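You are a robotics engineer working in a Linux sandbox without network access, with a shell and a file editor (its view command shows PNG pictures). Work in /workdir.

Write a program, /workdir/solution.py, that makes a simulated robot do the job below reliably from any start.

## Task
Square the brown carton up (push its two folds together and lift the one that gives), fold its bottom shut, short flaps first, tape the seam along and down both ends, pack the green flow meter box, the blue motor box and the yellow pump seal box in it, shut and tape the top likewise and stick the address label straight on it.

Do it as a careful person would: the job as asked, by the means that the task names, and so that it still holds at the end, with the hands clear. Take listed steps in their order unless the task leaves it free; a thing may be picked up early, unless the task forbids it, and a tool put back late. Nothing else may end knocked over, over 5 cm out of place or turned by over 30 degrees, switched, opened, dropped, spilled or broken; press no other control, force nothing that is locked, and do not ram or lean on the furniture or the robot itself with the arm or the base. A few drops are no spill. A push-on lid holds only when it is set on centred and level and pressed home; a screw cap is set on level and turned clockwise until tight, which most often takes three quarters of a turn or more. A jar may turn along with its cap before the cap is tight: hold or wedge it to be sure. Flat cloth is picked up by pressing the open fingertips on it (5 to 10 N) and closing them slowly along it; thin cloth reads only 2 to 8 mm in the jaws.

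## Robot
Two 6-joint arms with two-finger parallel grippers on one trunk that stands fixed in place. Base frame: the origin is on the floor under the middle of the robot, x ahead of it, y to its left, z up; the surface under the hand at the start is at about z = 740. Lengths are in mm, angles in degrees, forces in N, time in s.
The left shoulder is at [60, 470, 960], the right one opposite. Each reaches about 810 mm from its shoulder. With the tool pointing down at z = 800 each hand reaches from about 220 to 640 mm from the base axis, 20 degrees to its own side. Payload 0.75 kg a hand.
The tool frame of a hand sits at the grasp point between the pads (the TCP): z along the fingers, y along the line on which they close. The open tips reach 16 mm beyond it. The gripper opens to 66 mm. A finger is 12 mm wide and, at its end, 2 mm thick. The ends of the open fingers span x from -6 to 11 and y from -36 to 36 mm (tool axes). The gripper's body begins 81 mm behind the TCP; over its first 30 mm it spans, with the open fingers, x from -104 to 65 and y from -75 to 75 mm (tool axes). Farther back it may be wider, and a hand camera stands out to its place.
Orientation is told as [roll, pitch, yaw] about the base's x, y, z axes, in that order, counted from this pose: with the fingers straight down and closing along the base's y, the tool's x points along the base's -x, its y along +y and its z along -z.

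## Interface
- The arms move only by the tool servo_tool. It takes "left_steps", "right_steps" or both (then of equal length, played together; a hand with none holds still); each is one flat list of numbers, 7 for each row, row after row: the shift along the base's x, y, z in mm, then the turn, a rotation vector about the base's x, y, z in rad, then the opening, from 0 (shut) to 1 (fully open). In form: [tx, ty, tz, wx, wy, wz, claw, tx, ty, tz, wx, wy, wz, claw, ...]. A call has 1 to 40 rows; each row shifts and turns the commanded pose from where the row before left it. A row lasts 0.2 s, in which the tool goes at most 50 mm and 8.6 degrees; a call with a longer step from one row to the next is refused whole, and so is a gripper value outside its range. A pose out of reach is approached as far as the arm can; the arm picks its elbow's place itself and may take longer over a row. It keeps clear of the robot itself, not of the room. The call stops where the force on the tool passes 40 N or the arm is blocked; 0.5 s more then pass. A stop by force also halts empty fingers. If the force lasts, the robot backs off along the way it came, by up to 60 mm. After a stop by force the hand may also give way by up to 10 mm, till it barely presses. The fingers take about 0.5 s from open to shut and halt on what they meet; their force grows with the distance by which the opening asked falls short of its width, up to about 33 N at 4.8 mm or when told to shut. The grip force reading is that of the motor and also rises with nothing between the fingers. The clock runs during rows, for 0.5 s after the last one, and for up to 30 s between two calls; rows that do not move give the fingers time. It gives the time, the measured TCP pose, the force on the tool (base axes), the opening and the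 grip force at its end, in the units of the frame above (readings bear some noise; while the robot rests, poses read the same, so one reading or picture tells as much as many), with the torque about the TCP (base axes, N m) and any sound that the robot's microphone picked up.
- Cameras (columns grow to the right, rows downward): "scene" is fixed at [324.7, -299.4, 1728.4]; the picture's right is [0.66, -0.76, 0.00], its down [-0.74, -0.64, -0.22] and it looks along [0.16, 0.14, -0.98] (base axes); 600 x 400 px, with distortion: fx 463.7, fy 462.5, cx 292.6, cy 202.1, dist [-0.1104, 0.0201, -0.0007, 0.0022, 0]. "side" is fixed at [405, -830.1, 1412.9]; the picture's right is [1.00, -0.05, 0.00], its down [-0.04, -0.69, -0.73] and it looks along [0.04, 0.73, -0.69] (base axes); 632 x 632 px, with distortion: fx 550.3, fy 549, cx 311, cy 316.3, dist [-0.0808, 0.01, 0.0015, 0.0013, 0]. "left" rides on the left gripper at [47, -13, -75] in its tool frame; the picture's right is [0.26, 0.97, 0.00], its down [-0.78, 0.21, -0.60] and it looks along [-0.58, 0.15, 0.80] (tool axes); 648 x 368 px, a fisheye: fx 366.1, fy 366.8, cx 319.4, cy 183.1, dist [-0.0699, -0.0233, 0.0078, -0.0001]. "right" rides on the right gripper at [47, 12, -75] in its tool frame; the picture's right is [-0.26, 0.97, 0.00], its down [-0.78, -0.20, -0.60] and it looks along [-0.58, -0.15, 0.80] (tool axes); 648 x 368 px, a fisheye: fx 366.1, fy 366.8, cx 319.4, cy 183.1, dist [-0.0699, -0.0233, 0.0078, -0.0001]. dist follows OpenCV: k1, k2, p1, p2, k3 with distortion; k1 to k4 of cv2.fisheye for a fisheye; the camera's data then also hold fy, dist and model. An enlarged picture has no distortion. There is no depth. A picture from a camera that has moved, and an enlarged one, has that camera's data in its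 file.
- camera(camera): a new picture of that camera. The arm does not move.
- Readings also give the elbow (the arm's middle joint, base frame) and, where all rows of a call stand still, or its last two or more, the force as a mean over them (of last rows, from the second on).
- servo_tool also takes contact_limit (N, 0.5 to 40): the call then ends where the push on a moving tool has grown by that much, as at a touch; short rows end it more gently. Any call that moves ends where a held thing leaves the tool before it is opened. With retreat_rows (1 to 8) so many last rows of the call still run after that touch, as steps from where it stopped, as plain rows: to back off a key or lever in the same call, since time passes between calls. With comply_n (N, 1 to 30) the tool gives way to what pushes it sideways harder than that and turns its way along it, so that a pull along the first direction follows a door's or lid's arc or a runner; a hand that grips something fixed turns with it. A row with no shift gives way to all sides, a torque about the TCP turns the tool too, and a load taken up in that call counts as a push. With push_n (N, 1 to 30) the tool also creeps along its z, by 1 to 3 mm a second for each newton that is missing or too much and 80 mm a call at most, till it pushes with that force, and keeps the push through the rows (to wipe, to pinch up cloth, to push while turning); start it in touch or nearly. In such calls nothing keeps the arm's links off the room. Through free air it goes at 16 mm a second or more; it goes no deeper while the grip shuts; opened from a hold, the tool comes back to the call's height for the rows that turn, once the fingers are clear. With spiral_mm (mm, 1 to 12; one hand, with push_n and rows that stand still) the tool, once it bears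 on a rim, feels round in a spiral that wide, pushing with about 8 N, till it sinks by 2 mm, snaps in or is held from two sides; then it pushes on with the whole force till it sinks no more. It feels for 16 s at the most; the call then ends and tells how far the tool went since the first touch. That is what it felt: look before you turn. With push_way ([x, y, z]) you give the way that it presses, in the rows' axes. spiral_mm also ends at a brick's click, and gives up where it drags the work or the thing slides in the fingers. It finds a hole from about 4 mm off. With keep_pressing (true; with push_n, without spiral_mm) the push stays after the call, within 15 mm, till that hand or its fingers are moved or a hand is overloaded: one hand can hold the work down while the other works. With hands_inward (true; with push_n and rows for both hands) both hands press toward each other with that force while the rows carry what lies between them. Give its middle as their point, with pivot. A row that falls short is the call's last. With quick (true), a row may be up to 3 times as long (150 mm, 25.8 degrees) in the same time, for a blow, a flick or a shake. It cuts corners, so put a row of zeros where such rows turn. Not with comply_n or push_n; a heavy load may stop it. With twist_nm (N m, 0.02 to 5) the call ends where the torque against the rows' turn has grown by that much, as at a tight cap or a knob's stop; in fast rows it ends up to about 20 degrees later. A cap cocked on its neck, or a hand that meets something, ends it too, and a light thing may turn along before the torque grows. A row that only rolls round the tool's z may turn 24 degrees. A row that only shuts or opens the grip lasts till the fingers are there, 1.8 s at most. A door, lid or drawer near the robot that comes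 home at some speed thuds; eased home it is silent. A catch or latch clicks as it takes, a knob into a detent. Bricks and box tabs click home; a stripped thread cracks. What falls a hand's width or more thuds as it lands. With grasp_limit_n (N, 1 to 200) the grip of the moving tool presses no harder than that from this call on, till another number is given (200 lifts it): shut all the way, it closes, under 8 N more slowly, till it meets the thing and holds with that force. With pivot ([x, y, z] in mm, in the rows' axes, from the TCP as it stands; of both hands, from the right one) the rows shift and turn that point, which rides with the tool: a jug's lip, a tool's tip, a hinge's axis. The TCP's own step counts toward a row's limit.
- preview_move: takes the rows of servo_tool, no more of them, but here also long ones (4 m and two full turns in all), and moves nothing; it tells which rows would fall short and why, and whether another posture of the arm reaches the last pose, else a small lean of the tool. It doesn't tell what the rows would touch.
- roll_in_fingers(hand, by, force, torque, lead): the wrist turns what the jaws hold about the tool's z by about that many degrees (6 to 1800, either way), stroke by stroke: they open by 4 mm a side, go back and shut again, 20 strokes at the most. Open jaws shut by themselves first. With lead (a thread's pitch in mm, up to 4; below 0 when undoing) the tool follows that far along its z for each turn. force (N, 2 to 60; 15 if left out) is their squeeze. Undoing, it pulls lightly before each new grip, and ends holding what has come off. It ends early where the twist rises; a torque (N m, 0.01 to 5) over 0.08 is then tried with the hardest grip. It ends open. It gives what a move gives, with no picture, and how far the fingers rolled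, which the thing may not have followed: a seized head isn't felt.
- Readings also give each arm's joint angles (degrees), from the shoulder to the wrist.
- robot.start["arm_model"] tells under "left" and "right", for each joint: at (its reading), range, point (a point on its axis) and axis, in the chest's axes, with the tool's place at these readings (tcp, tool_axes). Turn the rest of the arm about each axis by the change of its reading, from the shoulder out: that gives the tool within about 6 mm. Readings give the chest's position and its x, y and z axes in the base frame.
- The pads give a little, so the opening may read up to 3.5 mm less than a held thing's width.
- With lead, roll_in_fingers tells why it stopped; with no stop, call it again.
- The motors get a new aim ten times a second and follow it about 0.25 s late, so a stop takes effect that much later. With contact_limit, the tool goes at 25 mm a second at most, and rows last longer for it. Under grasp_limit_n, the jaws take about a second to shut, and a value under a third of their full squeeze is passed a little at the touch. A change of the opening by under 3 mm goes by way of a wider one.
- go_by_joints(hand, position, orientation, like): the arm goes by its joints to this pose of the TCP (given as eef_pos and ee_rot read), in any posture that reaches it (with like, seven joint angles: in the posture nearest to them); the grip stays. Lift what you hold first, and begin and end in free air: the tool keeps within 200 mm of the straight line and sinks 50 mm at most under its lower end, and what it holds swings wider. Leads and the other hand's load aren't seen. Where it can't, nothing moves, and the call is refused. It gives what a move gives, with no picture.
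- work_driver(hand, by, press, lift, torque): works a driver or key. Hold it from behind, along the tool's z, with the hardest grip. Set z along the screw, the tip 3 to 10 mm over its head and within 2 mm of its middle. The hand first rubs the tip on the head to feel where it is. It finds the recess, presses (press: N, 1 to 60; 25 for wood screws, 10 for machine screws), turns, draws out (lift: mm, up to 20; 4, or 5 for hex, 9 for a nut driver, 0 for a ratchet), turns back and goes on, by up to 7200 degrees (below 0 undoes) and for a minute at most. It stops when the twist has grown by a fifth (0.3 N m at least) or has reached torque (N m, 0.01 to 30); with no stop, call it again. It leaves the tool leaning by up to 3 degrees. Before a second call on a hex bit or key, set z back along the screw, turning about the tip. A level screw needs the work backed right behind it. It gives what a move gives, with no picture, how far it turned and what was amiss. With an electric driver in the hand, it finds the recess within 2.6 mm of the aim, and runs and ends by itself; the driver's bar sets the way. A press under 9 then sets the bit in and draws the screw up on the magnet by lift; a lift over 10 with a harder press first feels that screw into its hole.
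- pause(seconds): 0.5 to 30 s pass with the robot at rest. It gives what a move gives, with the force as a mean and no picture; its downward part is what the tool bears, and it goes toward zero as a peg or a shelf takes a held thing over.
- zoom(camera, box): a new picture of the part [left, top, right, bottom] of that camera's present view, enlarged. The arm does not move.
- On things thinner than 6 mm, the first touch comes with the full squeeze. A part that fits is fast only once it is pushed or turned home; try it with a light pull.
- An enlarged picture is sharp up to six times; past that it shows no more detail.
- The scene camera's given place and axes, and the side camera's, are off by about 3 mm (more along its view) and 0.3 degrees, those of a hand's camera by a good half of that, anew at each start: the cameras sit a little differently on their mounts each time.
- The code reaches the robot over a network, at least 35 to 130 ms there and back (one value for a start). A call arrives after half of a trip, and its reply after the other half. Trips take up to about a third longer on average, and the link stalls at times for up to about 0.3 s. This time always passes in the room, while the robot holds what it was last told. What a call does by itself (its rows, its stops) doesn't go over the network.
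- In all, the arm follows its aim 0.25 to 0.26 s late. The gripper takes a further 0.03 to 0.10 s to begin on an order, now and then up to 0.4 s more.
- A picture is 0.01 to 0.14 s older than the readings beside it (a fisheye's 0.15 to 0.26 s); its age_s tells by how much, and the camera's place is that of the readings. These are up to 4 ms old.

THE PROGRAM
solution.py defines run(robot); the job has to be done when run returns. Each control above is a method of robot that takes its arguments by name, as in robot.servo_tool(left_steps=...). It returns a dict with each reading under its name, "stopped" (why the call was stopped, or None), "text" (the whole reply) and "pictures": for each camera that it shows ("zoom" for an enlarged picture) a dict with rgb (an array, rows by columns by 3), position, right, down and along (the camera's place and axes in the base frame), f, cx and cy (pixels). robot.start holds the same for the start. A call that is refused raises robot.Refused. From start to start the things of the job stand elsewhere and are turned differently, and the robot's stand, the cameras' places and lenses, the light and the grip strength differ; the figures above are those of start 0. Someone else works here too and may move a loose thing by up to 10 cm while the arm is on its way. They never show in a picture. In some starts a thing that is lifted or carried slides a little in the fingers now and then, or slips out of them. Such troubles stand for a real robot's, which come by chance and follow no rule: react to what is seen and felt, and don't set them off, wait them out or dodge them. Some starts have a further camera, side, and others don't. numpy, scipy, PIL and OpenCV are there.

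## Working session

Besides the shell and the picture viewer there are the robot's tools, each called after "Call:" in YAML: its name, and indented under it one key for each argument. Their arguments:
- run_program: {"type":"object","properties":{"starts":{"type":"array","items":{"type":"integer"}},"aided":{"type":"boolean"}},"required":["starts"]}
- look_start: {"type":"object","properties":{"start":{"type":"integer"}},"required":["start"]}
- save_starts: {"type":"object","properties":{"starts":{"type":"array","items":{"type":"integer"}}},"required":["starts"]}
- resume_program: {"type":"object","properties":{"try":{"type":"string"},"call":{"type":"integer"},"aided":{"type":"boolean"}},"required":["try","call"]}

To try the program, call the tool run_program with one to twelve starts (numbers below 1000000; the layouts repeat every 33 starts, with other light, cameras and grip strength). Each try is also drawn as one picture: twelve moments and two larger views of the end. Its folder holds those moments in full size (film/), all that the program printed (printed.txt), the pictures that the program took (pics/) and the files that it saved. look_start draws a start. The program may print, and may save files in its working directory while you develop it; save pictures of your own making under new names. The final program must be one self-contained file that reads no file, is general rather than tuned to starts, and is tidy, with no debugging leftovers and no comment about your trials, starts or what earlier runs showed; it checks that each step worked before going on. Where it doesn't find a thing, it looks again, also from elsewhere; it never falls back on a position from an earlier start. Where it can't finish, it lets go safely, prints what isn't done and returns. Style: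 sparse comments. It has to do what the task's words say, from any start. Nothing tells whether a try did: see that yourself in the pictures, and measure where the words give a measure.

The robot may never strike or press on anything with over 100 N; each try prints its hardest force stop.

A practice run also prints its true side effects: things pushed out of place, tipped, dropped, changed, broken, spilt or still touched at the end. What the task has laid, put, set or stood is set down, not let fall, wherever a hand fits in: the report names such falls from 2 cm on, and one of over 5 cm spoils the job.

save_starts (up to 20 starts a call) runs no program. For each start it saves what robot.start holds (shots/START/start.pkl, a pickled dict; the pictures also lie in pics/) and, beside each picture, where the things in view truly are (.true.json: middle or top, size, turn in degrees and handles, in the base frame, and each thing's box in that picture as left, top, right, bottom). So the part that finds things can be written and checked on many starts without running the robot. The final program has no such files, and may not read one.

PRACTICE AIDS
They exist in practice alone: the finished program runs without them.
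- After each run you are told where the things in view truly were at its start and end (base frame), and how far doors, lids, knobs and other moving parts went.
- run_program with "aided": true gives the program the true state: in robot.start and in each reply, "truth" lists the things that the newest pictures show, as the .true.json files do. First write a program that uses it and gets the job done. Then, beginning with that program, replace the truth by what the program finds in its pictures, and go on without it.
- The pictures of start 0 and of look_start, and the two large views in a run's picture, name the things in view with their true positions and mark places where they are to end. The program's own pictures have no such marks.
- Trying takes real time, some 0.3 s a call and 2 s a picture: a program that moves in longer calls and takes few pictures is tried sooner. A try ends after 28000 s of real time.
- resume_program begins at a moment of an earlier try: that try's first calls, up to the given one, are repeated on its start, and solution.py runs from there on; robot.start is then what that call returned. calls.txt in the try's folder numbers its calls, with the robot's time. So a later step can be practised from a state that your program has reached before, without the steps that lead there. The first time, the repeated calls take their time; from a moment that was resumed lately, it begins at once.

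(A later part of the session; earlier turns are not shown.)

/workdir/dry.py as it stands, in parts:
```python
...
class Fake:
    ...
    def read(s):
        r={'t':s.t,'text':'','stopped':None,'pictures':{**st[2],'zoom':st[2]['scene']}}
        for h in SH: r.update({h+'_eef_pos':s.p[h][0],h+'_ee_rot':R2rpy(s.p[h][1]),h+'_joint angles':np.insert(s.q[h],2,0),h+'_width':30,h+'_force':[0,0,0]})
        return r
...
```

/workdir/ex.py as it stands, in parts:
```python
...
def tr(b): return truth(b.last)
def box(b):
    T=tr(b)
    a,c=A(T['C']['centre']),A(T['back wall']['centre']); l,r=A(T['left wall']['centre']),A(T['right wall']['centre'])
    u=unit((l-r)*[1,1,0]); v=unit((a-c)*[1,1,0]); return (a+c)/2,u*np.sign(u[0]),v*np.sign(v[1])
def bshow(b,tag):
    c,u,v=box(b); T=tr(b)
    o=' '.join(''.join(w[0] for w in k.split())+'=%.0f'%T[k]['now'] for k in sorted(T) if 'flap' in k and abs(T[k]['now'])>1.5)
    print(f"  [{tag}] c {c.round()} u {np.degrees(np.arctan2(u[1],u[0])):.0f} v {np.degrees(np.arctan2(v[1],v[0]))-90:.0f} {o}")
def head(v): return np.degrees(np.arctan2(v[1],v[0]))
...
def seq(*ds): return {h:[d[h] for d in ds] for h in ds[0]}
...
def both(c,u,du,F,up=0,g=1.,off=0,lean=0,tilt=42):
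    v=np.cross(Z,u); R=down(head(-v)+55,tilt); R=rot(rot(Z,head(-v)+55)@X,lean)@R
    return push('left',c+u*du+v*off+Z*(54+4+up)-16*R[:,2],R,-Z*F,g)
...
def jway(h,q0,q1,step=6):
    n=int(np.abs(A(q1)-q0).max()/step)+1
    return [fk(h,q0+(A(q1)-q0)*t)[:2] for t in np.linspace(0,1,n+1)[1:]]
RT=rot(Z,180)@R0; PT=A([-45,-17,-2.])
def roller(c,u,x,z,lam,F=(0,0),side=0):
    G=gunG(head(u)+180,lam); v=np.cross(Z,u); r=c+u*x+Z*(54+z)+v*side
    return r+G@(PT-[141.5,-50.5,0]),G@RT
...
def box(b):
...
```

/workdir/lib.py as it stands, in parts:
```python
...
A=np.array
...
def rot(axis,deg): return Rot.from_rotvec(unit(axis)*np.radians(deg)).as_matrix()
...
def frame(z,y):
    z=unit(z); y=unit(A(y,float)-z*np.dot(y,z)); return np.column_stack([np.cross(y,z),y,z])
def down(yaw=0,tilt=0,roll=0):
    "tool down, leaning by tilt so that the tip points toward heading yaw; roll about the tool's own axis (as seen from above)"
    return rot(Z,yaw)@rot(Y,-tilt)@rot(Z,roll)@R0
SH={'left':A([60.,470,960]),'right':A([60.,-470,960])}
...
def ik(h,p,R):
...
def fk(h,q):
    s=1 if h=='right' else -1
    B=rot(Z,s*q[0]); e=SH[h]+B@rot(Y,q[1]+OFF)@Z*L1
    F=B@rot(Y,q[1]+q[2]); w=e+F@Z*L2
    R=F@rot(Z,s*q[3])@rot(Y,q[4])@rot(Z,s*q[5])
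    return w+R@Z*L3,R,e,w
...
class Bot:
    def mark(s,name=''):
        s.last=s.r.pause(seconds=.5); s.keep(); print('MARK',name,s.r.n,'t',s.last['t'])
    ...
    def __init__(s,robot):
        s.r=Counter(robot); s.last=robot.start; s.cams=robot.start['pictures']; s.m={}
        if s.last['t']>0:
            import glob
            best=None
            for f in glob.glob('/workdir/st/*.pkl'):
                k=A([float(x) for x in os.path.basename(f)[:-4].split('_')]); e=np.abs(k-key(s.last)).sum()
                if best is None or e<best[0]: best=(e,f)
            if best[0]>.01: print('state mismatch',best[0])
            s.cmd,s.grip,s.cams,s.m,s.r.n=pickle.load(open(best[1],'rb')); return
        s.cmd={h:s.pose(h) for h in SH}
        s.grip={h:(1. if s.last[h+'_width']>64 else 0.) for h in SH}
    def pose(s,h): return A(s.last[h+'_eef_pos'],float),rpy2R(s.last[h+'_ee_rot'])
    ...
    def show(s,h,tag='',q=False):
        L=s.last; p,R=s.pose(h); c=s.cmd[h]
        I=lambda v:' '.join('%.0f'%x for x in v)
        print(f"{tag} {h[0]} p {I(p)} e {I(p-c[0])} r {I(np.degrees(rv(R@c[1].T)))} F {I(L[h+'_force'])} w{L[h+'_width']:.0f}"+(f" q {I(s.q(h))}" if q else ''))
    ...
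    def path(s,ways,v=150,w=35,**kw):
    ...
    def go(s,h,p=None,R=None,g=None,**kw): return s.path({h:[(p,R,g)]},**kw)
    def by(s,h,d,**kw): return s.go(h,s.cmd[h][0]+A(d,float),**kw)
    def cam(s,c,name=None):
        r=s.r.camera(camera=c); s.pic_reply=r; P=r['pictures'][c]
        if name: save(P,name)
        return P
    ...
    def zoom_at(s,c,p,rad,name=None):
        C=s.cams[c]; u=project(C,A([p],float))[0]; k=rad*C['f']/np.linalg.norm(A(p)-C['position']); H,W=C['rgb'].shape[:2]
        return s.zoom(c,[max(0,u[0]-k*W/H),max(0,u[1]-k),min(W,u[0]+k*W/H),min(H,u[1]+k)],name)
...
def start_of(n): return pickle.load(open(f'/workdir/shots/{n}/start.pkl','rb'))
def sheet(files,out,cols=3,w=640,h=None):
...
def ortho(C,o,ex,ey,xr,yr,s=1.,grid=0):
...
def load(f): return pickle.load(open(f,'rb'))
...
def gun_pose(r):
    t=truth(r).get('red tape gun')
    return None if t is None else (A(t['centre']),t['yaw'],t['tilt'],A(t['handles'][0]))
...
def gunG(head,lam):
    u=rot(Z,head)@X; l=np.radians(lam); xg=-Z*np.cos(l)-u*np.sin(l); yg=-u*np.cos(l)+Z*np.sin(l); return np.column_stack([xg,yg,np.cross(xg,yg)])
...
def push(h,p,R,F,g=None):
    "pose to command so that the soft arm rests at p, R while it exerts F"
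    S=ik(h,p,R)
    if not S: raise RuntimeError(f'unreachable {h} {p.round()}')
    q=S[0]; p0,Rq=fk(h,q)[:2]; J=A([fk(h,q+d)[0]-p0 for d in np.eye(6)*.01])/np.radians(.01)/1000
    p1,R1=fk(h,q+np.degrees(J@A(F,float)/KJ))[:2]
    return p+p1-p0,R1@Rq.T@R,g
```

View /workdir/v/s.png

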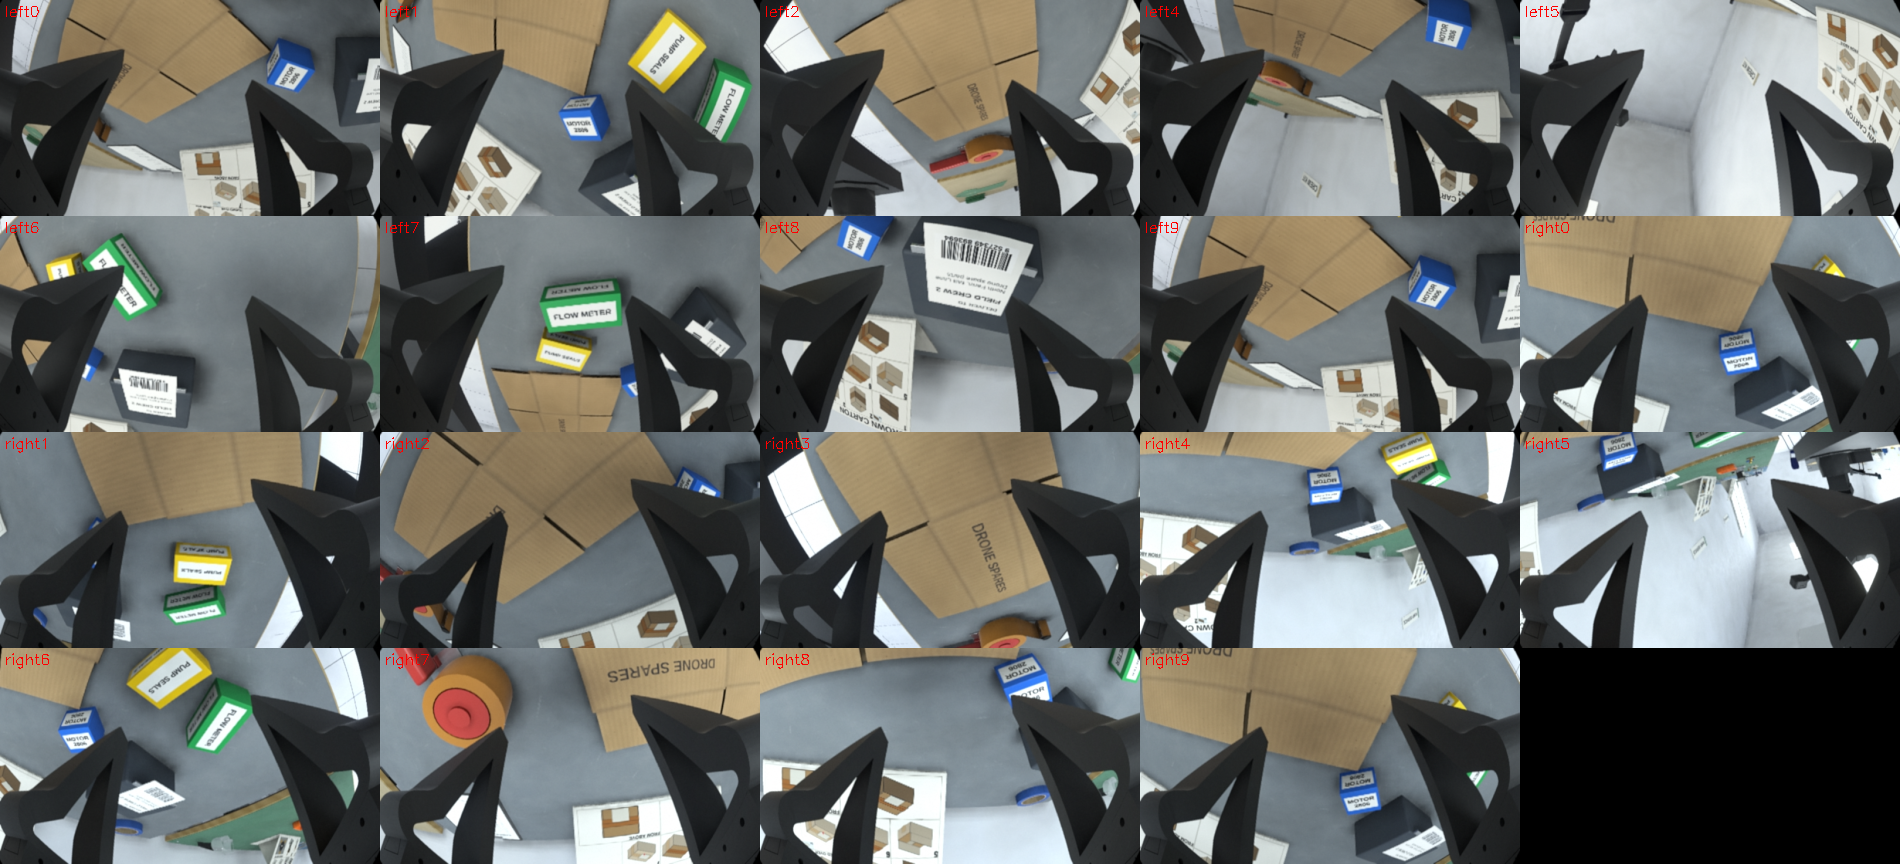

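```bash
cd /workdir; cat > t3.py <<'E'
from lib import *
ims=[]
for s in list(range(0,20)):
    d=start_of(s); P=d['pictures']
    k=max(('scene','side'),key=lambda k:P[k]['position'][2]); o='side' if k=='scene' else 'scene'
    print(s,k,A(P[k]['position']).round(),P[k]['rgb'].shape[:2],round(P[k]['f']),'|',A(P[o]['position']).round(),P[o]['rgb'].shape[:2],round(P[o]['f']))
    im=ortho(P[k],[0,0,740],-Y,X,(-450,800),(150,850),.3); cv2.putText(im,str(s),(3,15),0,.5,(0,0,255),1); ims.append(im)
sheet(ims,'v/s.png',5,375)
E
./py t3.py
```

```text
0 scene [ 325. -299. 1728.] (400, 600) 464 | [ 405. -830. 1413.] (632, 632) 550
1 side [ 200. -167. 1774.] (632, 632) 595 | [-155.  425. 1244.] (400, 600) 488
2 side [ 174.   44. 2130.] (632, 632) 781 | [ 403.  756. 1248.] (400, 600) 466
3 side [ 274.  170. 1768.] (632, 632) 518 | [-421.  720. 1388.] (400, 600) 488
4 side [ 245.   98. 1977.] (632, 632) 716 | [  -84. -1157.  1435.] (400, 600) 488
5 side [-558.  862. 1846.] (632, 632) 781 | [ 206.  -93. 1791.] (400, 600) 406
6 side [ 357.  -11. 1781.] (632, 632) 616 | [  50. -778. 1233.] (400, 600) 488
7 side [ 606. -273. 2166.] (632, 632) 738 | [ 419.  309. 1830.] (400, 600) 360
8 side [ 262. -402. 1778.] (632, 632) 510 | [   24. -1303.  1169.] (400, 600) 488
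9 side [ 394.  -61. 1857.] (632, 632) 539 | [ -23. -909. 1225.] (400, 600) 449
10 side [ 434.  226. 1679.] (632, 632) 555 | [ 336.  697. 1073.] (400, 600) 467
11 scene [ 336.  -24. 1746.] (400, 600) 370 | [ 157.  605. 1330.] (632, 632) 725
12 side [ 384. -308. 1732.] (632, 632) 504 | [  279. -1194.  1098.] (400, 600) 488
13 side [ 255. -503. 2085.] (632, 632) 663 | [ 163. -861. 1221.] (400, 600) 439
14 side [ 820. -157. 2180.] (632, 632) 739 | [ 337. -364. 1863.] (400, 600) 438
15 side [ 359.  -20. 1798.] (632, 632) 540 | [ 437. -944. 1068.] (400, 600) 433
16 side [ 334.    4. 1849.] (632, 632) 541 | [ 160.  723. 1240.] (400, 600) 486
17 side [ 535. -202. 2161.] (632, 632) 696 | [  82.  628. 1237.] (400, 600) 488
18 side [  66. -209. 1767.] (632, 632) 558 | [  86. -945. 1120.] (400, 600) 488
19 side [ 859. -115. 2001.] (632, 632) 781 | [ 128. -304. 1702.] (400, 600) 397
```

View /workdir/v/s.png

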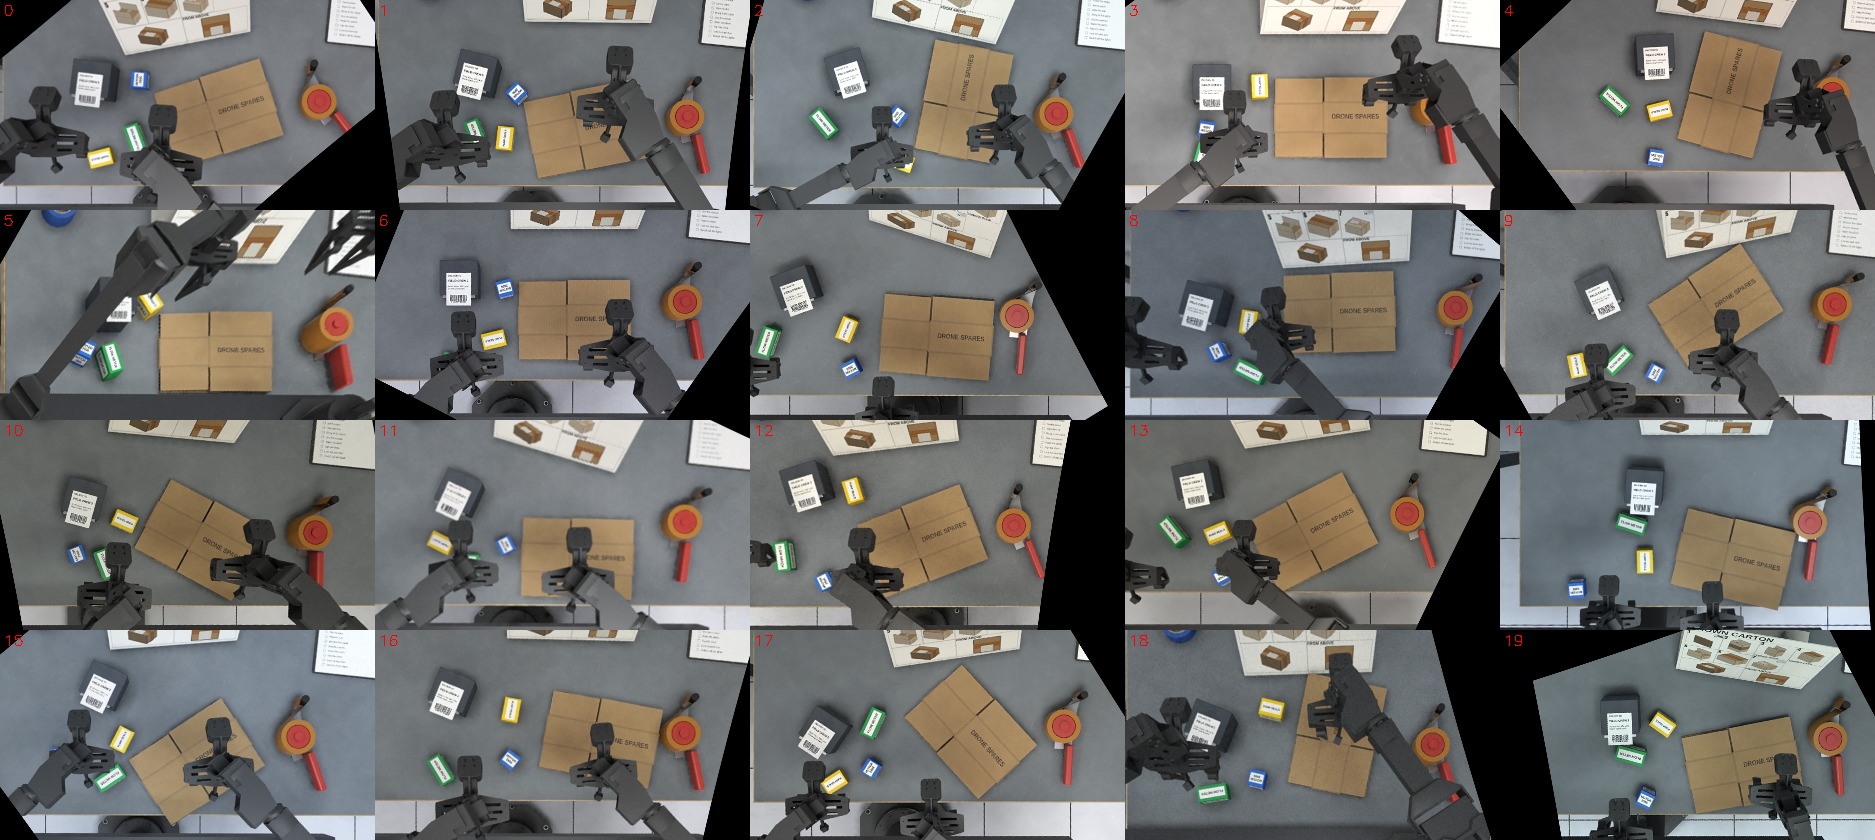

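```bash
cd /workdir; cat >> ex.py <<'E'
def flipway(c,u,phi,F,zg,gap=0,tilt=25):
    v=np.cross(Z,u); Q=rot(v,-phi); R=Q@frame(v,u); R=rot(Q@u,-tilt*np.cos(np.radians(phi)))@R
    L=down(head(-v)+30,50); m=c+Z*zg
    return {'left':push('left',m+v*(83.5+4+gap)-16*L[:,2],L,-v*F,0.),'right':push('right',m-v*(83.5+2+gap)-16*R[:,2],R,v*F,1.)}
E
cat > solution.py <<'E'
import sys; sys.path.insert(0,'/workdir')
from ex import *
def run(robot):
    b=Bot(robot); b.cam('scene'); b.last=b.r.pause(seconds=.5); h='right'
    def pic(n): b.zoom_at('side',[400,-120,880],260,n); b.zoom_at('scene',[400,-120,880],260,'s'+n)
    def errs(): print('       e',*[(b.pose(h)[0]-b.cmd[h][0]).round() for h in SH])
    c,u,v=box(b)
    g=A([399,-616,769.]); G=rot(Z,10); p,R=g+G@PT,G@RT
    q=both(c,u,40,0,50,0,40); b.path({'left':[q,(q[0]+v*160+Z*30,)]})
    qa=A([-12,-12,118,0,14,5.]); qb=A([-12,-12,118,0,-14,5.])
    b.path({h:[roller(c,u,-150,110,30),([440,-330,1130.],gunG(152,20)@RT)]})
    b.path({h:jway(h,b.q(h),qb,8)},v=150,w=42); b.goj(h,*fk(h,qa)[:2],qa)
    b.path({h:jway(h,qa,ik(h,p+Z*200,R)[0],8)+[(p+Z*45,R)]},v=150,w=42); b.show(h)
    b.by(h,[0,0,-60],v=25,contact_limit=4); b.show(h); b.go(h,g=1.); b.by(h,[0,0,120],v=100)
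    b.cam('scene'); print(gun_pose(b.pic_reply)); b.mark('gunback')
    c,u,v=box(b); zg=-22
    w=flipway(c,u,0,0,zg+40,70); q1=ik(h,*w[h][:2])[0]; print(q1)
    b.by(h,[0,0,100]); b.path({h:jway(h,b.q(h),ik(h,w[h][0]+Z*70-v*20,w[h][1])[0],10)},w=42)
    b.path(seq(w,flipway(c,u,0,0,zg,25))); 
    b.path(seq(flipway(c,u,0,0,zg,0),flipway(c,u,0,7,zg)),v=40); errs(); bshow(b,'squeeze'); pic('a')
    b.mark('sq')
    def T():
        t=tr(b); print({k:(t[k]['centre'],t[k]['tilt']) for k in('C','back wall') if k in t})
    for phi,up in ((0,35),(45,55),(90,55),(135,30),(180,0)):
        b.path(seq(flipway(c,u,phi,7,zg+up)),v=60,w=30); errs(); T()
        if phi==90: pic('b')
    pic('c'); b.mark('air')
E
./py dry.py 308.2 391 -131 871 -29
```

```text
None
mark gunback t 336 [ 38.  32.  61.  22.  51. -34.] [-30.   8. 118.   0.  54. 140.]
[ 11.26  -0.53 159.68 119.85  52.88  19.92]
       e [ 0.  0. -0.] [0. 0. 0.]
mark sq t 345 [ 47.  44.  74.  62.  39. -87.] [ 26.  16. 149. 140.  54.  10.]
       e [ 0.  0. -0.] [0. 0. 0.]
{}
       e [ 0. -0. -0.] [0. 0. 0.]
{}
       e [ 0. -0. -0.] [0. 0. 0.]
{}
       e [ 0. -0. -0.] [0. 0. 0.]
{}
       e [ 0.  0. -0.] [0. 0. 0.]
{}
mark air t 355 [ 47.  44.  74.  62.  39. -87.] [  26.   16.  149.  140.   54. -170.]
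dry ok
```

Call:
resume_program:
  try: "051_start5"
  call: 178
  aided: true

```text
start 5: the program crashed; ended at 349 s after 20 calls; force stops 0; side effects: pk carton is still touched; pk carton back is still touched; picture: runs/053_start5/film.png
truly, at the start (base frame, mm): brown carton middle [380.0, -180.0, 742.0], turned -90.0 degrees; green flow meter box middle [337.0, 102.0, 759.0], turned -162.0 degrees; brown carton inside top [335.0, -180.0, 823.0], turned -90.0 degrees; blue motor box middle [365.0, 189.0, 760.0], turned -115.0 degrees; yellow pump seal box middle [535.0, -29.0, 754.0], turned -147.0 degrees; address label middle [468.0, 110.0, 815.0], turned -90.0 degrees; brown carton back wall middle [380.0, -340.0, 751.0], turned to 178.0 degrees (shut 90.0, open 0.0); brown carton back top flap middle [471.0, -340.0, 751.0], turned to 0.0 degrees (shut 90.0, open 0.0); brown carton back bottom flap middle [289.0, -340.0, 751.0], turned to 0.0 degrees (shut 90.0, open 0.0); label feeder middle [501.0, 110.0, 777.0], turned -90.0 degrees; brown carton left wall middle [380.0, -155.0, 748.0], turned to 2.0 degrees (shut 90.0, open 0.0); brown carton front top flap middle [471.0, -180.0, 742.0], turned to 0.0 degrees (shut 90.0, open 0.0); brown carton left top flap middle [467.0, -155.0, 748.0], turned to 0.0 degrees (shut 90.0, open 0.0); brown carton front bottom flap middle [289.0, -180.0, 742.0], turned to 0.0 degrees (shut 90.0, open 0.0); brown carton left bottom flap middle [293.0, -155.0, 748.0], turned to 0.0 degrees (shut 90.0, open 0.0); red tape gun middle [399.0, -616.0, 769.0], turned 10.0 degrees
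truly, at the end (base frame, mm): brown carton middle [430.0, -64.0, 869.0], turned 149.0 degrees; green flow meter box middle [337.0, 102.0, 759.0], turned -162.0 degrees; brown carton inside top [395.0, -124.0, 930.0], turned 149.0 degrees; blue motor box middle [365.0, 189.0, 760.0], turned -115.0 degrees; yellow pump seal box middle [573.0, 4.0, 754.0], turned -154.0 degrees; address label middle [468.0, 110.0, 815.0], turned -90.0 degrees; brown carton back wall middle [346.0, -199.0, 905.0], turned to 91.3 degrees (shut 90.0, open 0.0); brown carton back top flap middle [336.0, -215.0, 816.0], turned to 1.4 degrees (shut 90.0, open 0.0); brown carton front bottom flap middle [416.0, -88.0, 927.0], turned to 90.3 degrees (shut 90.0, open 0.0); brown carton front top flap middle [420.0, -81.0, 780.0], turned to -0.1 degrees (shut 90.0, open 0.0); brown carton back bottom flap middle [372.0, -155.0, 945.0], turned to 90.0 degrees (shut 90.0, open 0.0); brown carton right bottom flap middle [336.0, -89.0, 933.0], turned to 90.0 degrees (shut 90.0, open 0.0); brown carton right wall middle [296.0, -77.0, 887.0], turned to 88.7 degrees (shut 90.0, open 0.0); brown carton left bottom flap middle [451.0, -156.0, 932.0], turned to 90.0 degrees (shut 90.0, open 0.0); brown carton left wall middle [480.0, -186.0, 887.0], turned to 88.7 degrees (shut 90.0, open 0.0); brown carton right top flap middle [286.0, -93.0, 801.0], turned to -0.0 degrees (shut 90.0, open 0.0)
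truly, parts that move: brown carton back wall turns from 90 (shut) to 0 (open) degrees: 178 at the start, 91.3 to 178 on the way, 91.3 at the end; brown carton back top flap turns from 90 (shut) to 0 (open) degrees: 0 at the start, 0 to 2.5 on the way, 1.4 at the end; brown carton back bottom flap turns from 90 (shut) to 0 (open) degrees: 0 at the start, 0 to 90.2 on the way, 90 at the end; brown carton left wall turns from 90 (shut) to 0 (open) degrees: 2 at the start, 2 to 88.7 on the way, 88.7 at the end; brown carton front top flap turns from 90 (shut) to 0 (open) degrees: 0 at the start, -0.5 to 0 on the way, -0.1 at the end; brown carton left top flap turns from 90 (shut) to 0 (open) degrees: 0 at the start, 0 to 0 on the way, 0 at the end; brown carton front bottom flap turns from 90 (shut) to 0 (open) degrees: 0 at the start, 0 to 90.3 on the way, 90.3 at the end; brown carton left bottom flap turns from 90 (shut) to 0 (open) degrees: 0 at the start, 0 to 90 on the way, 90 at the end
state mismatch 0.4000000000001265
 r p 354 -639 808 e -3 2 -4 r 0 1 0 F 2 -0 1 w22
 r p 356 -640 772 e -1 1 0 r 0 0 0 F -3 2 -1 w22
(array([ 399., -615.,  769.]), 10.0, 0, array([ 310., -648.,  769.]))
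MARK gunback 190 t 336.8
[ 11.81  -0.88 160.21 120.56  52.81  19.59]
       e [ 31.  24. -15.] [-5. -8. -4.]
  [squeeze] c [ 388. -132.  872.] u -29 v -30 bbf=90 fbf=90 lbf=90 rbf=90
MARK sq 197 t 348.1
       e [ 22.  22. -37.] [-5. -7. -7.]
Traceback (most recent call last):
  File "solution.py", line 25, in run
    b.path(seq(flipway(c,u,phi,7,zg+up)),v=60,w=30); errs(); T()
                                                             ~^^
  File "solution.py", line 23, in T
    t=tr(b); print({k:(t[k]['centre'],t[k]['tilt']) for k in('C','back wall') if k in t})
                                      ~~~~^^^^^^^^
KeyError: 'tilt'
```

```bash
cd /workdir
cat > solution.py <<'E'
import sys; sys.path.insert(0,'/workdir')
from ex import *
def run(robot):
    b=Bot(robot); b.cam('scene'); b.last=b.r.pause(seconds=.5); h='right'
    def pic(n): b.zoom_at('side',[400,-120,880],260,n); b.zoom_at('scene',[400,-120,880],260,'s'+n)
    c,u,v=box(b); zg=-22
    P0={k:b.pose(k)[0]-flipway(c,u,0,0,zg)[k][0] for k in SH}; print(P0)
    def T():
        t=tr(b); print('   ',{k:t[k]['centre'] for k in('C','back wall','left wall','right wall') if k in t})
    off={k:np.zeros(3) for k in SH}
    def step(phi,up,F=7,**kw):
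        w=flipway(c,u,phi,F,zg+up); d=flipway(c,u,phi,0,zg+up)
        ok=b.path({k:[(w[k][0]+off[k],*w[k][1:])] for k in SH},v=60,w=35,**kw)
        e={k:d[k][0]+P0[k]-b.pose(k)[0] for k in SH}; m=(e['left']+e['right'])@v/2
        for k in SH: off[k]=off[k]+.7*(e[k]-v*(e[k]@v-m))
        print(phi,up,*[e[k].round() for k in SH]); T()
    off['left']=Z*12
    for phi,up in ((0,15),(0,35),(25,50),(55,58),(90,58),(125,45),(155,15),(180,0),(180,-15)):
        step(phi,up)
        if phi==90: pic('b')
    pic('c'); b.mark('air')
    for up in (-28,-38,-48): step(180,up)
    b.mark('down')
    b.path(seq(flipway(c,u,180,0,zg-38,0),flipway(c,u,180,0,zg-30,40)),v=50); pic('d'); b.mark('free'); T()
E
./py dry.py 348.1 391 -131 871 -29 | tail -1
```

```text
mark air t 361 [ 48.  46.  75.  64.  38. -90.] [  27.   20.  149.  142.   57. -173.]Traceback (most recent call last):
  File "/workdir/dry.py", line 31, in <module>
    runpy.run_path('/workdir/solution.py')['run'](Fake()); print('dry ok')
    ~~~~~~~~~~~~~~~~~~~~~~~~~~~~~~~~~~~~~~~~~~~~~^^^^^^^^
  File "/workdir/solution.py", line 22, in run
    for up in (-28,-38,-48): step(180,up)
                             ~~~~^^^^^^^^
  File "/workdir/solution.py", line 13, in step
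    ok=b.path({k:[(w[k][0]+off[k],*w[k][1:])] for k in SH},v=60,w=35,**kw)
  File "/workdir/lib.py", line 89, in path
    raise RuntimeError(f'unreachable {h} {[w[0].round() for w in W[h]]} {None if t is None else (t.min(0).round(),t.max(0).round())}')
RuntimeError: unreachable right [array([ 341., -211.,  834.])] (array([  27.,   20.,  148.,  142.,   57., -175.]), array([  27.,   24.,  149.,  143.,   60., -173.]))
```

Call:
resume_program:
  try: "053_start5"
  call: 197
  aided: true

```text
start 5: the program crashed; ended at 361 s after 11 calls; force stops 0; side effects: pk carton is still touched; pk carton back bottom is still touched; picture: runs/054_start5/film.png
truly, at the start (base frame, mm): brown carton middle [380.0, -180.0, 742.0], turned -90.0 degrees; green flow meter box middle [337.0, 102.0, 759.0], turned -162.0 degrees; brown carton inside top [335.0, -180.0, 823.0], turned -90.0 degrees; blue motor box middle [365.0, 189.0, 760.0], turned -115.0 degrees; yellow pump seal box middle [535.0, -29.0, 754.0], turned -147.0 degrees; address label middle [468.0, 110.0, 815.0], turned -90.0 degrees; brown carton back wall middle [380.0, -340.0, 751.0], turned to 178.0 degrees (shut 90.0, open 0.0); brown carton back top flap middle [471.0, -340.0, 751.0], turned to 0.0 degrees (shut 90.0, open 0.0); brown carton back bottom flap middle [289.0, -340.0, 751.0], turned to 0.0 degrees (shut 90.0, open 0.0); label feeder middle [501.0, 110.0, 777.0], turned -90.0 degrees; brown carton left wall middle [380.0, -155.0, 748.0], turned to 2.0 degrees (shut 90.0, open 0.0); brown carton front top flap middle [471.0, -180.0, 742.0], turned to 0.0 degrees (shut 90.0, open 0.0); brown carton left top flap middle [467.0, -155.0, 748.0], turned to 0.0 degrees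 (shut 90.0, open 0.0); brown carton front bottom flap middle [289.0, -180.0, 742.0], turned to 0.0 degrees (shut 90.0, open 0.0); brown carton left bottom flap middle [293.0, -155.0, 748.0], turned to 0.0 degrees (shut 90.0, open 0.0); red tape gun middle [399.0, -616.0, 769.0], turned 10.0 degrees
truly, at the end (base frame, mm): brown carton middle [444.0, -65.0, 871.0], turned 163.0 degrees; green flow meter box middle [337.0, 102.0, 759.0], turned -162.0 degrees; brown carton inside top [420.0, -144.0, 915.0], turned 163.0 degrees; blue motor box middle [365.0, 189.0, 760.0], turned -115.0 degrees; yellow pump seal box middle [573.0, 4.0, 754.0], turned -154.0 degrees; address label middle [468.0, 110.0, 815.0], turned -90.0 degrees; brown carton back wall middle [393.0, -221.0, 869.0], turned to 91.3 degrees (shut 90.0, open 0.0); brown carton back bottom flap middle [405.0, -183.0, 921.0], turned to 90.0 degrees (shut 90.0, open 0.0); brown carton front bottom flap middle [432.0, -105.0, 921.0], turned to 90.2 degrees (shut 90.0, open 0.0); brown carton front top flap middle [444.0, -66.0, 780.0], turned to 2.7 degrees (shut 90.0, open 0.0); brown carton right bottom flap middle [355.0, -125.0, 917.0], turned to 90.0 degrees (shut 90.0, open 0.0); brown carton left bottom flap middle [482.0, -162.0, 917.0], turned to 90.0 degrees (shut 90.0, open 0.0); brown carton right wall middle [317.0, -112.0, 870.0], turned to 88.7 degrees (shut 90.0, open 0.0); brown carton back top flap middle [396.0, -211.0, 779.0], turned to 12.8 degrees (shut 90.0, open 0.0); brown carton right top flap middle [317.0, -111.0, 783.0], turned to -0.0 degrees (shut 90.0, open 0.0); brown carton left wall middle [521.0, -175.0, 870.0], turned to 88.7 degrees (shut 90.0, open 0.0)
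truly, parts that move: brown carton back wall turns from 90 (shut) to 0 (open) degrees: 178 at the start, 91.3 to 178 on the way, 91.3 at the end; brown carton back top flap turns from 90 (shut) to 0 (open) degrees: 0 at the start, 0 to 12.8 on the way, 12.8 at the end; brown carton back bottom flap turns from 90 (shut) to 0 (open) degrees: 0 at the start, 0 to 90.1 on the way, 90 at the end; brown carton left wall turns from 90 (shut) to 0 (open) degrees: 2 at the start, 2 to 88.7 on the way, 88.7 at the end; brown carton front top flap turns from 90 (shut) to 0 (open) degrees: 0 at the start, -0.5 to 2.7 on the way, 2.7 at the end; brown carton left top flap turns from 90 (shut) to 0 (open) degrees: 0 at the start, 0 to 0 on the way, 0 at the end; brown carton front bottom flap turns from 90 (shut) to 0 (open) degrees: 0 at the start, 0 to 90.3 on the way, 90.2 at the end; brown carton left bottom flap turns from 90 (shut) to 0 (open) degrees: 0 at the start, 0 to 90 on the way, 90 at the end
state mismatch 0.5999999999999943
{'left': array([ -0.01,   2.22, -12.38]), 'right': array([-3.02, -0.64,  1.44])}
0 15 [ 5. -1.  8.] [ 0. -1.  2.]
    {'C': [432.0, -61.0, 871.0], 'back wall': [346.0, -200.0, 885.0], 'right wall': [297.0, -76.0, 878.0]}
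0 35 [3. 2. 6.] [ 1. -1.  2.]
    {'C': [429.0, -63.0, 869.0], 'back wall': [345.0, -199.0, 905.0], 'right wall': [295.0, -76.0, 888.0]}
25 50 [-2.  1.  0.] [-3. -3. -0.]
    {'C': [440.0, -68.0, 884.0], 'back wall': [347.0, -200.0, 907.0], 'right wall': [304.0, -75.0, 890.0]}
55 58 [-2.  2. -2.] [-2. -3. -4.]
    {'C': [444.0, -71.0, 890.0], 'back wall': [355.0, -208.0, 897.0], 'right wall': [311.0, -84.0, 916.0]}
90 58 [ 4.  7. -8.] [ 2. -1.  2.]
    {'C': [441.0, -74.0, 895.0], 'back wall': [366.0, -219.0, 881.0], 'right wall': [308.0, -100.0, 900.0]}
125 45 [  6.   8. -16.] [-8.  2. -2.]
    {'C': [441.0, -72.0, 894.0], 'back wall': [385.0, -225.0, 875.0], 'left wall': [513.0, -184.0, 890.0], 'right wall': [312.0, -113.0, 879.0]}
155 15 [ -2.   2. -20.] [-28.  -1. -42.]
    {'C': [444.0, -66.0, 871.0], 'back wall': [393.0, -221.0, 869.0], 'left wall': [521.0, -175.0, 870.0], 'right wall': [317.0, -112.0, 870.0]}
Traceback (most recent call last):
  File "solution.py", line 19, in run
    step(phi,up)
    ~~~~^^^^^^^^
  File "solution.py", line 13, in step
    ok=b.path({k:[(w[k][0]+off[k],*w[k][1:])] for k in SH},v=60,w=35,**kw)
  File "/workdir/lib.py", line 89, in path
    raise RuntimeError(f'unreachable {h} {[w[0].round() for w in W[h]]} {None if t is None else (t.min(0).round(),t.max(0).round())}')
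RuntimeError: unreachable right [array([ 322., -201.,  833.])] (array([  21.,   18.,  145.,  123.,   59., -177.]), array([  32.,   23.,  151.,  149.,   61., -139.]))
```

```bash
cd /workdir; ./py -c "
from lib import *
sheet(['runs/053_start5/a.png','runs/053_start5/sa.png','runs/054_start5/b.png','runs/054_start5/sb.png'],'v/s.png',2,620,620)" 2>/dev/null || (cat > t3.py <<'E'
from lib import *
sheet(['runs/053_start5/a.png','runs/053_start5/sa.png','runs/054_start5/b.png','runs/054_start5/sb.png'],'v/s.png',2,620,620)
E
./py t3.py)
```

```text
(no output)
```

View /workdir/v/s.png

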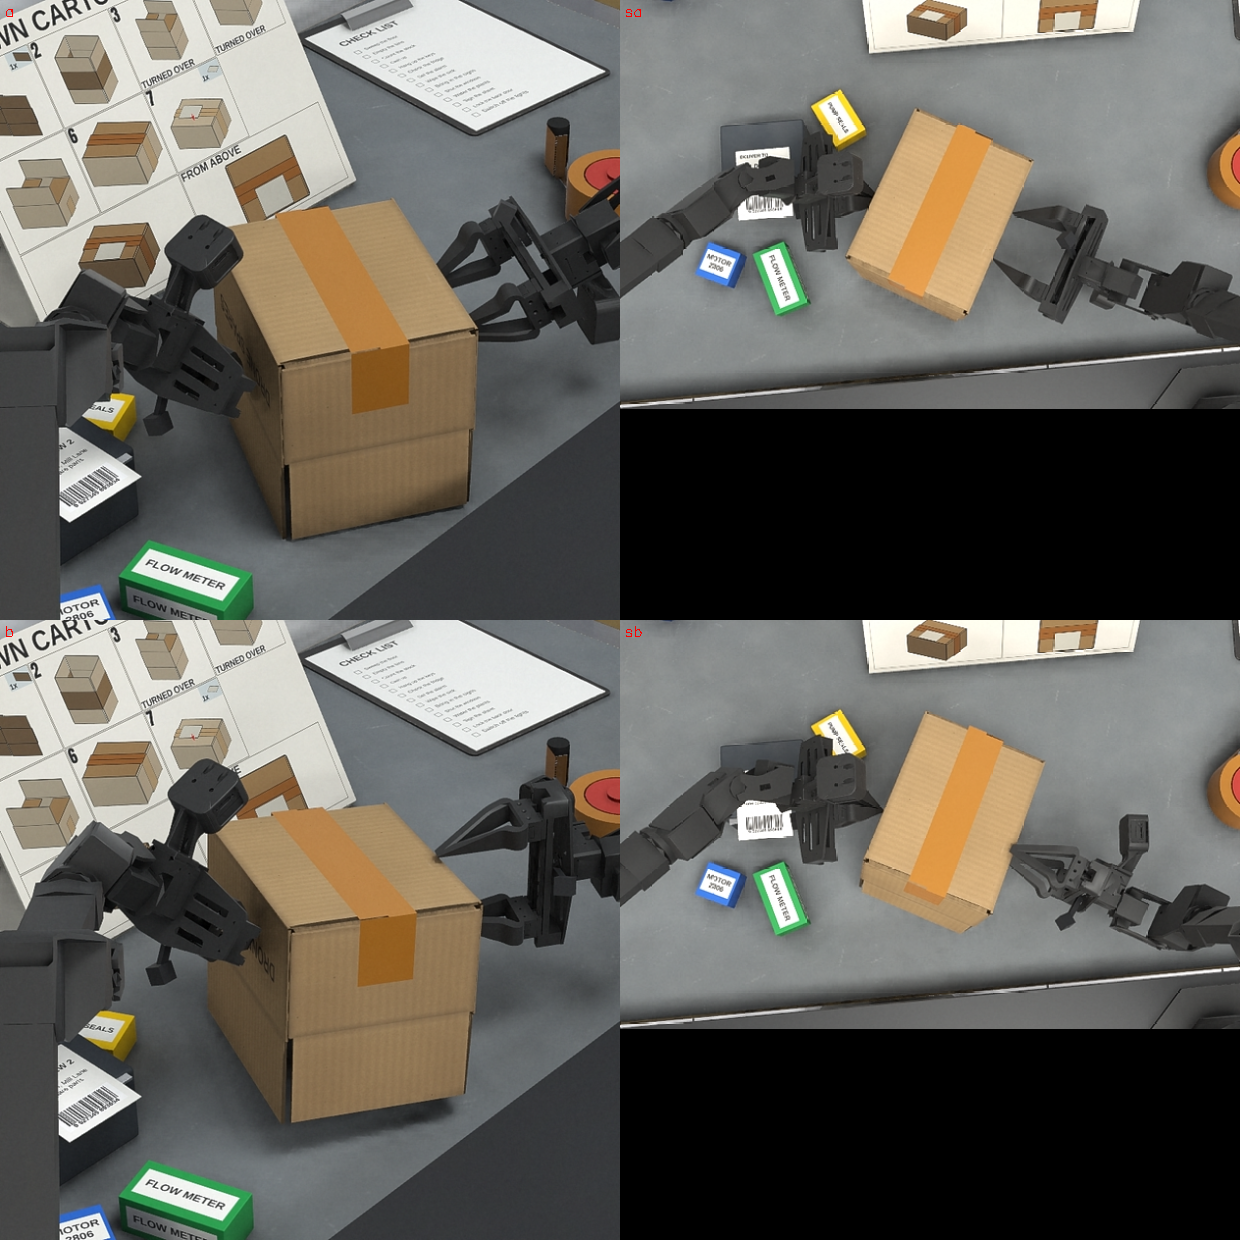

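```bash
cd /workdir; cat > t3.py <<'E'
from lib import *
import sys
for run in sys.argv[1:]:
  f=open(f'runs/{run}/log.pkl','rb'); L=[]
  while True:
    try: L.append(pickle.load(f))
    except EOFError: break
  for h,cmd,pose,q,F,T,g in L[-14:]:
    qc=ik(h,*cmd)[0]; print(h[0],pose[0].round(),'F',A(F).round(),'dq',(q-qc).round(1))
E
./py t3.py 053_start5 054_start5 | tail -22
```

```text
r [ 355. -638.  984.] F [-0.  0. -5.] dq [ 0.   1.3  0.2  0.3  0.7 -0.4]
r [ 296. -297.  967.] F [ 7. -0. -0.] dq [-0.2 -0.4 -0.7 -2.   0.   2.4]
l [441. -17. 847.] F [-9.  9.  4.] dq [-0.3  1.7 -1.4 -1.8  2.   2.2]
r [ 323. -243.  857.] F [-4. -4.  5.] dq [-0.4 -1.4  0.8 -1.2 -1.4  1.5]
l [429. -40. 848.] F [ 0. 10.  3.] dq [-3.6  1.9 -1.5 -2.4  1.2  1.8]
r [ 336. -219.  858.] F [ -6. -11.   3.] dq [-0.7 -1.1  1.1 -0.9 -1.9  1.1]
l [420. -41. 860.] F [ 3.  4. -8.] dq [-3.   3.8 -0.9 -1.4  1.4  0.9]
r [ 336. -218.  890.] F [-3. -6. -6.] dq [-0.5 -0.4  1.  -0.7 -1.3  0.7]
l [424. -39. 854.] F [ 4.  6. -8.] dq [-3.5  3.6 -1.  -1.5  1.4  1. ]
r [ 336. -218.  871.] F [-4. -5. -8.] dq [-0.4 -0.3  0.8 -0.7 -1.6  0.8]
l [426. -42. 876.] F [ 3.  6. -9.] dq [-3.4  4.  -1.1 -1.4  1.6  0.8]
r [ 335. -218.  891.] F [-5. -6. -8.] dq [-0.4 -0.3  0.9 -0.9 -1.5  0.8]
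l [432. -41. 897.] F [ 4.  7. -8.] dq [-3.5  3.8 -1.1 -1.4  1.4  0.6]
r [ 337. -215.  907.] F [ 3. -4. -5.] dq [-0.7 -0.5  0.2 -1.3 -2.9  1.3]
l [431. -42. 908.] F [ 4.  5. -7.] dq [-3.7  3.9 -1.5 -1.3  1.7  0.7]
r [ 335. -215.  915.] F [-0. -4.  4.] dq [-0.3 -1.4  0.4  0.3 -2.6  0.7]
l [425. -47. 913.] F [11. -3. -3.] dq [-3.2  3.6 -2.1 -1.6  2.1  1.2]
r [ 334. -219.  907.] F [-7. -5.  5.] dq [-0.  -1.3  1.2  0.5 -2.1  1.5]
l [424. -47. 908.] F [5. 3. 4.] dq [-2.7  2.4 -2.3 -2.   2.2  1.6]
r [ 347. -223.  901.] F [-5. -7.  1.] dq [-1.1 -0.4  0.9  0.7 -0.2  2.7]
l [431. -42. 882.] F [-1. 14. 12.] dq [-3.4  1.  -2.3 -2.1  2.5  2. ]
r [ 366. -219.  913.] F [ -3. -21.  32.] dq [-3.2 -3.5 -0.7  1.6  3.7  3.7]
```

```bash
cd /workdir; python3 - <<'E'
s=open('solution.py').read()
s=s.replace("def step(phi,up,F=7,**kw):","def step(phi,up,F=14,**kw):")
s=s.replace("((0,15),(0,35),(25,50),(55,58),(90,58),(125,45),(155,15),(180,0),(180,-15))","((0,0),(0,15),(0,35),(25,50),(55,58),(90,58),(125,45))")
s=s[:s.index("    pic('c')")]
s=s.replace("    for phi,up in","    step(0,0)\n    for phi,up in").replace("off['left']=Z*12","pass")
open('solution.py','w').write(s)
E
./py dry.py 348.1 391 -131 871 -29 | tail -1
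```

```text
dry ok
```

Call:
resume_program:
  try: "053_start5"
  call: 197
  aided: true

```text
start 5: the program ran to its end; ended at 361 s after 12 calls; force stops 0; side effects: pk carton is still touched; pk carton back is still touched; picture: runs/055_start5/film.png
truly, at the start (base frame, mm): brown carton middle [380.0, -180.0, 742.0], turned -90.0 degrees; green flow meter box middle [337.0, 102.0, 759.0], turned -162.0 degrees; brown carton inside top [335.0, -180.0, 823.0], turned -90.0 degrees; blue motor box middle [365.0, 189.0, 760.0], turned -115.0 degrees; yellow pump seal box middle [535.0, -29.0, 754.0], turned -147.0 degrees; address label middle [468.0, 110.0, 815.0], turned -90.0 degrees; brown carton back wall middle [380.0, -340.0, 751.0], turned to 178.0 degrees (shut 90.0, open 0.0); brown carton back top flap middle [471.0, -340.0, 751.0], turned to 0.0 degrees (shut 90.0, open 0.0); brown carton back bottom flap middle [289.0, -340.0, 751.0], turned to 0.0 degrees (shut 90.0, open 0.0); label feeder middle [501.0, 110.0, 777.0], turned -90.0 degrees; brown carton left wall middle [380.0, -155.0, 748.0], turned to 2.0 degrees (shut 90.0, open 0.0); brown carton front top flap middle [471.0, -180.0, 742.0], turned to 0.0 degrees (shut 90.0, open 0.0); brown carton left top flap middle [467.0, -155.0, 748.0], turned to 0.0 degrees (shut 90.0, open 0.0); brown carton front bottom flap middle [289.0, -180.0, 742.0], turned to 0.0 degrees (shut 90.0, open 0.0); brown carton left bottom flap middle [293.0, -155.0, 748.0], turned to 0.0 degrees (shut 90.0, open 0.0); red tape gun middle [399.0, -616.0, 769.0], turned 10.0 degrees
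truly, at the end (base frame, mm): brown carton middle [416.0, -62.0, 863.0], turned -37.0 degrees; green flow meter box middle [337.0, 102.0, 759.0], turned -162.0 degrees; blue motor box middle [365.0, 189.0, 760.0], turned -115.0 degrees; yellow pump seal box middle [573.0, 4.0, 754.0], turned -154.0 degrees; address label middle [468.0, 110.0, 815.0], turned -90.0 degrees; brown carton back wall middle [356.0, -214.0, 880.0], turned to 91.3 degrees (shut 90.0, open 0.0); brown carton back top flap middle [435.0, -240.0, 918.0], turned to 1.2 degrees (shut 90.0, open 0.0); brown carton front top flap middle [495.0, -89.0, 901.0], turned to -0.2 degrees (shut 90.0, open 0.0); brown carton back bottom flap middle [328.0, -161.0, 854.0], turned to 90.0 degrees (shut 90.0, open 0.0); brown carton front bottom flap middle [358.0, -85.0, 847.0], turned to 90.2 degrees (shut 90.0, open 0.0); brown carton left bottom flap middle [323.0, -106.0, 912.0], turned to 90.0 degrees (shut 90.0, open 0.0); brown carton left wall middle [349.0, -110.0, 968.0], turned to 88.7 degrees (shut 90.0, open 0.0); brown carton left top flap middle [425.0, -137.0, 1004.0], turned to 1.0 degrees (shut 90.0, open 0.0); brown carton right bottom flap middle [369.0, -142.0, 793.0], turned to 90.0 degrees (shut 90.0, open 0.0); brown carton right wall middle [423.0, -166.0, 775.0], turned to 88.7 degrees (shut 90.0, open 0.0); brown carton right top flap middle [499.0, -192.0, 812.0], turned to -0.0 degrees (shut 90.0, open 0.0)
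truly, parts that move: brown carton back wall turns from 90 (shut) to 0 (open) degrees: 178 at the start, 91.3 to 178 on the way, 91.3 at the end; brown carton back top flap turns from 90 (shut) to 0 (open) degrees: 0 at the start, 0 to 1.4 on the way, 1.2 at the end; brown carton back bottom flap turns from 90 (shut) to 0 (open) degrees: 0 at the start, 0 to 90 on the way, 90 at the end; brown carton left wall turns from 90 (shut) to 0 (open) degrees: 2 at the start, 2 to 88.7 on the way, 88.7 at the end; brown carton front top flap turns from 90 (shut) to 0 (open) degrees: 0 at the start, -1.6 to 0 on the way, -0.2 at the end; brown carton left top flap turns from 90 (shut) to 0 (open) degrees: 0 at the start, 0 to 1 on the way, 1 at the end; brown carton front bottom flap turns from 90 (shut) to 0 (open) degrees: 0 at the start, 0 to 90.3 on the way, 90.2 at the end; brown carton left bottom flap turns from 90 (shut) to 0 (open) degrees: 0 at the start, 0 to 90 on the way, 90 at the end
state mismatch 0.5999999999999943
{'left': array([ -0.01,   2.22, -12.38]), 'right': array([-3.02, -0.64,  1.44])}
0 0 [ 1. -0. -0.] [ 1. -1. -1.]
    {'C': [430.0, -61.0, 871.0], 'back wall': [344.0, -200.0, 873.0], 'left wall': [479.0, -185.0, 872.0], 'right wall': [295.0, -77.0, 872.0]}
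0 0 [ 1. -0. -0.] [ 1. -2. -2.]
    {'C': [430.0, -61.0, 871.0], 'back wall': [344.0, -200.0, 874.0], 'left wall': [479.0, -184.0, 872.0], 'right wall': [295.0, -77.0, 872.0]}
0 15 [ 4.  0. 14.] [ 1. -3.  1.]
    {'C': [429.0, -59.0, 871.0], 'back wall': [345.0, -198.0, 886.0], 'left wall': [480.0, -182.0, 879.0], 'right wall': [295.0, -75.0, 879.0]}
0 35 [ 8.  1. 23.] [-1. -4. -2.]
    {'C': [429.0, -59.0, 878.0], 'back wall': [346.0, -196.0, 909.0], 'left wall': [480.0, -181.0, 894.0], 'right wall': [295.0, -75.0, 893.0]}
25 50 [-2.  2.  2.] [-8.  1.  2.]
    {'C': [441.0, -67.0, 902.0], 'back wall': [349.0, -203.0, 911.0], 'left wall': [482.0, -189.0, 937.0], 'right wall': [308.0, -81.0, 876.0]}
55 58 [-3.  3. -7.] [-2. -4. -2.]
    {'C': [432.0, -63.0, 914.0], 'back wall': [342.0, -200.0, 913.0], 'left wall': [449.0, -170.0, 991.0], 'right wall': [325.0, -93.0, 835.0]}
90 58 [ 1.  7. -8.] [ 1. -1.  3.]
    {'C': [418.0, -61.0, 898.0], 'back wall': [342.0, -206.0, 896.0], 'left wall': [394.0, -140.0, 1003.0], 'right wall': [365.0, -127.0, 791.0]}
125 45 [ 5.  3. -8.] [-6.  1.  1.]
    {'C': [417.0, -62.0, 863.0], 'back wall': [356.0, -213.0, 880.0], 'left wall': [349.0, -110.0, 968.0], 'right wall': [423.0, -165.0, 775.0]}
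```

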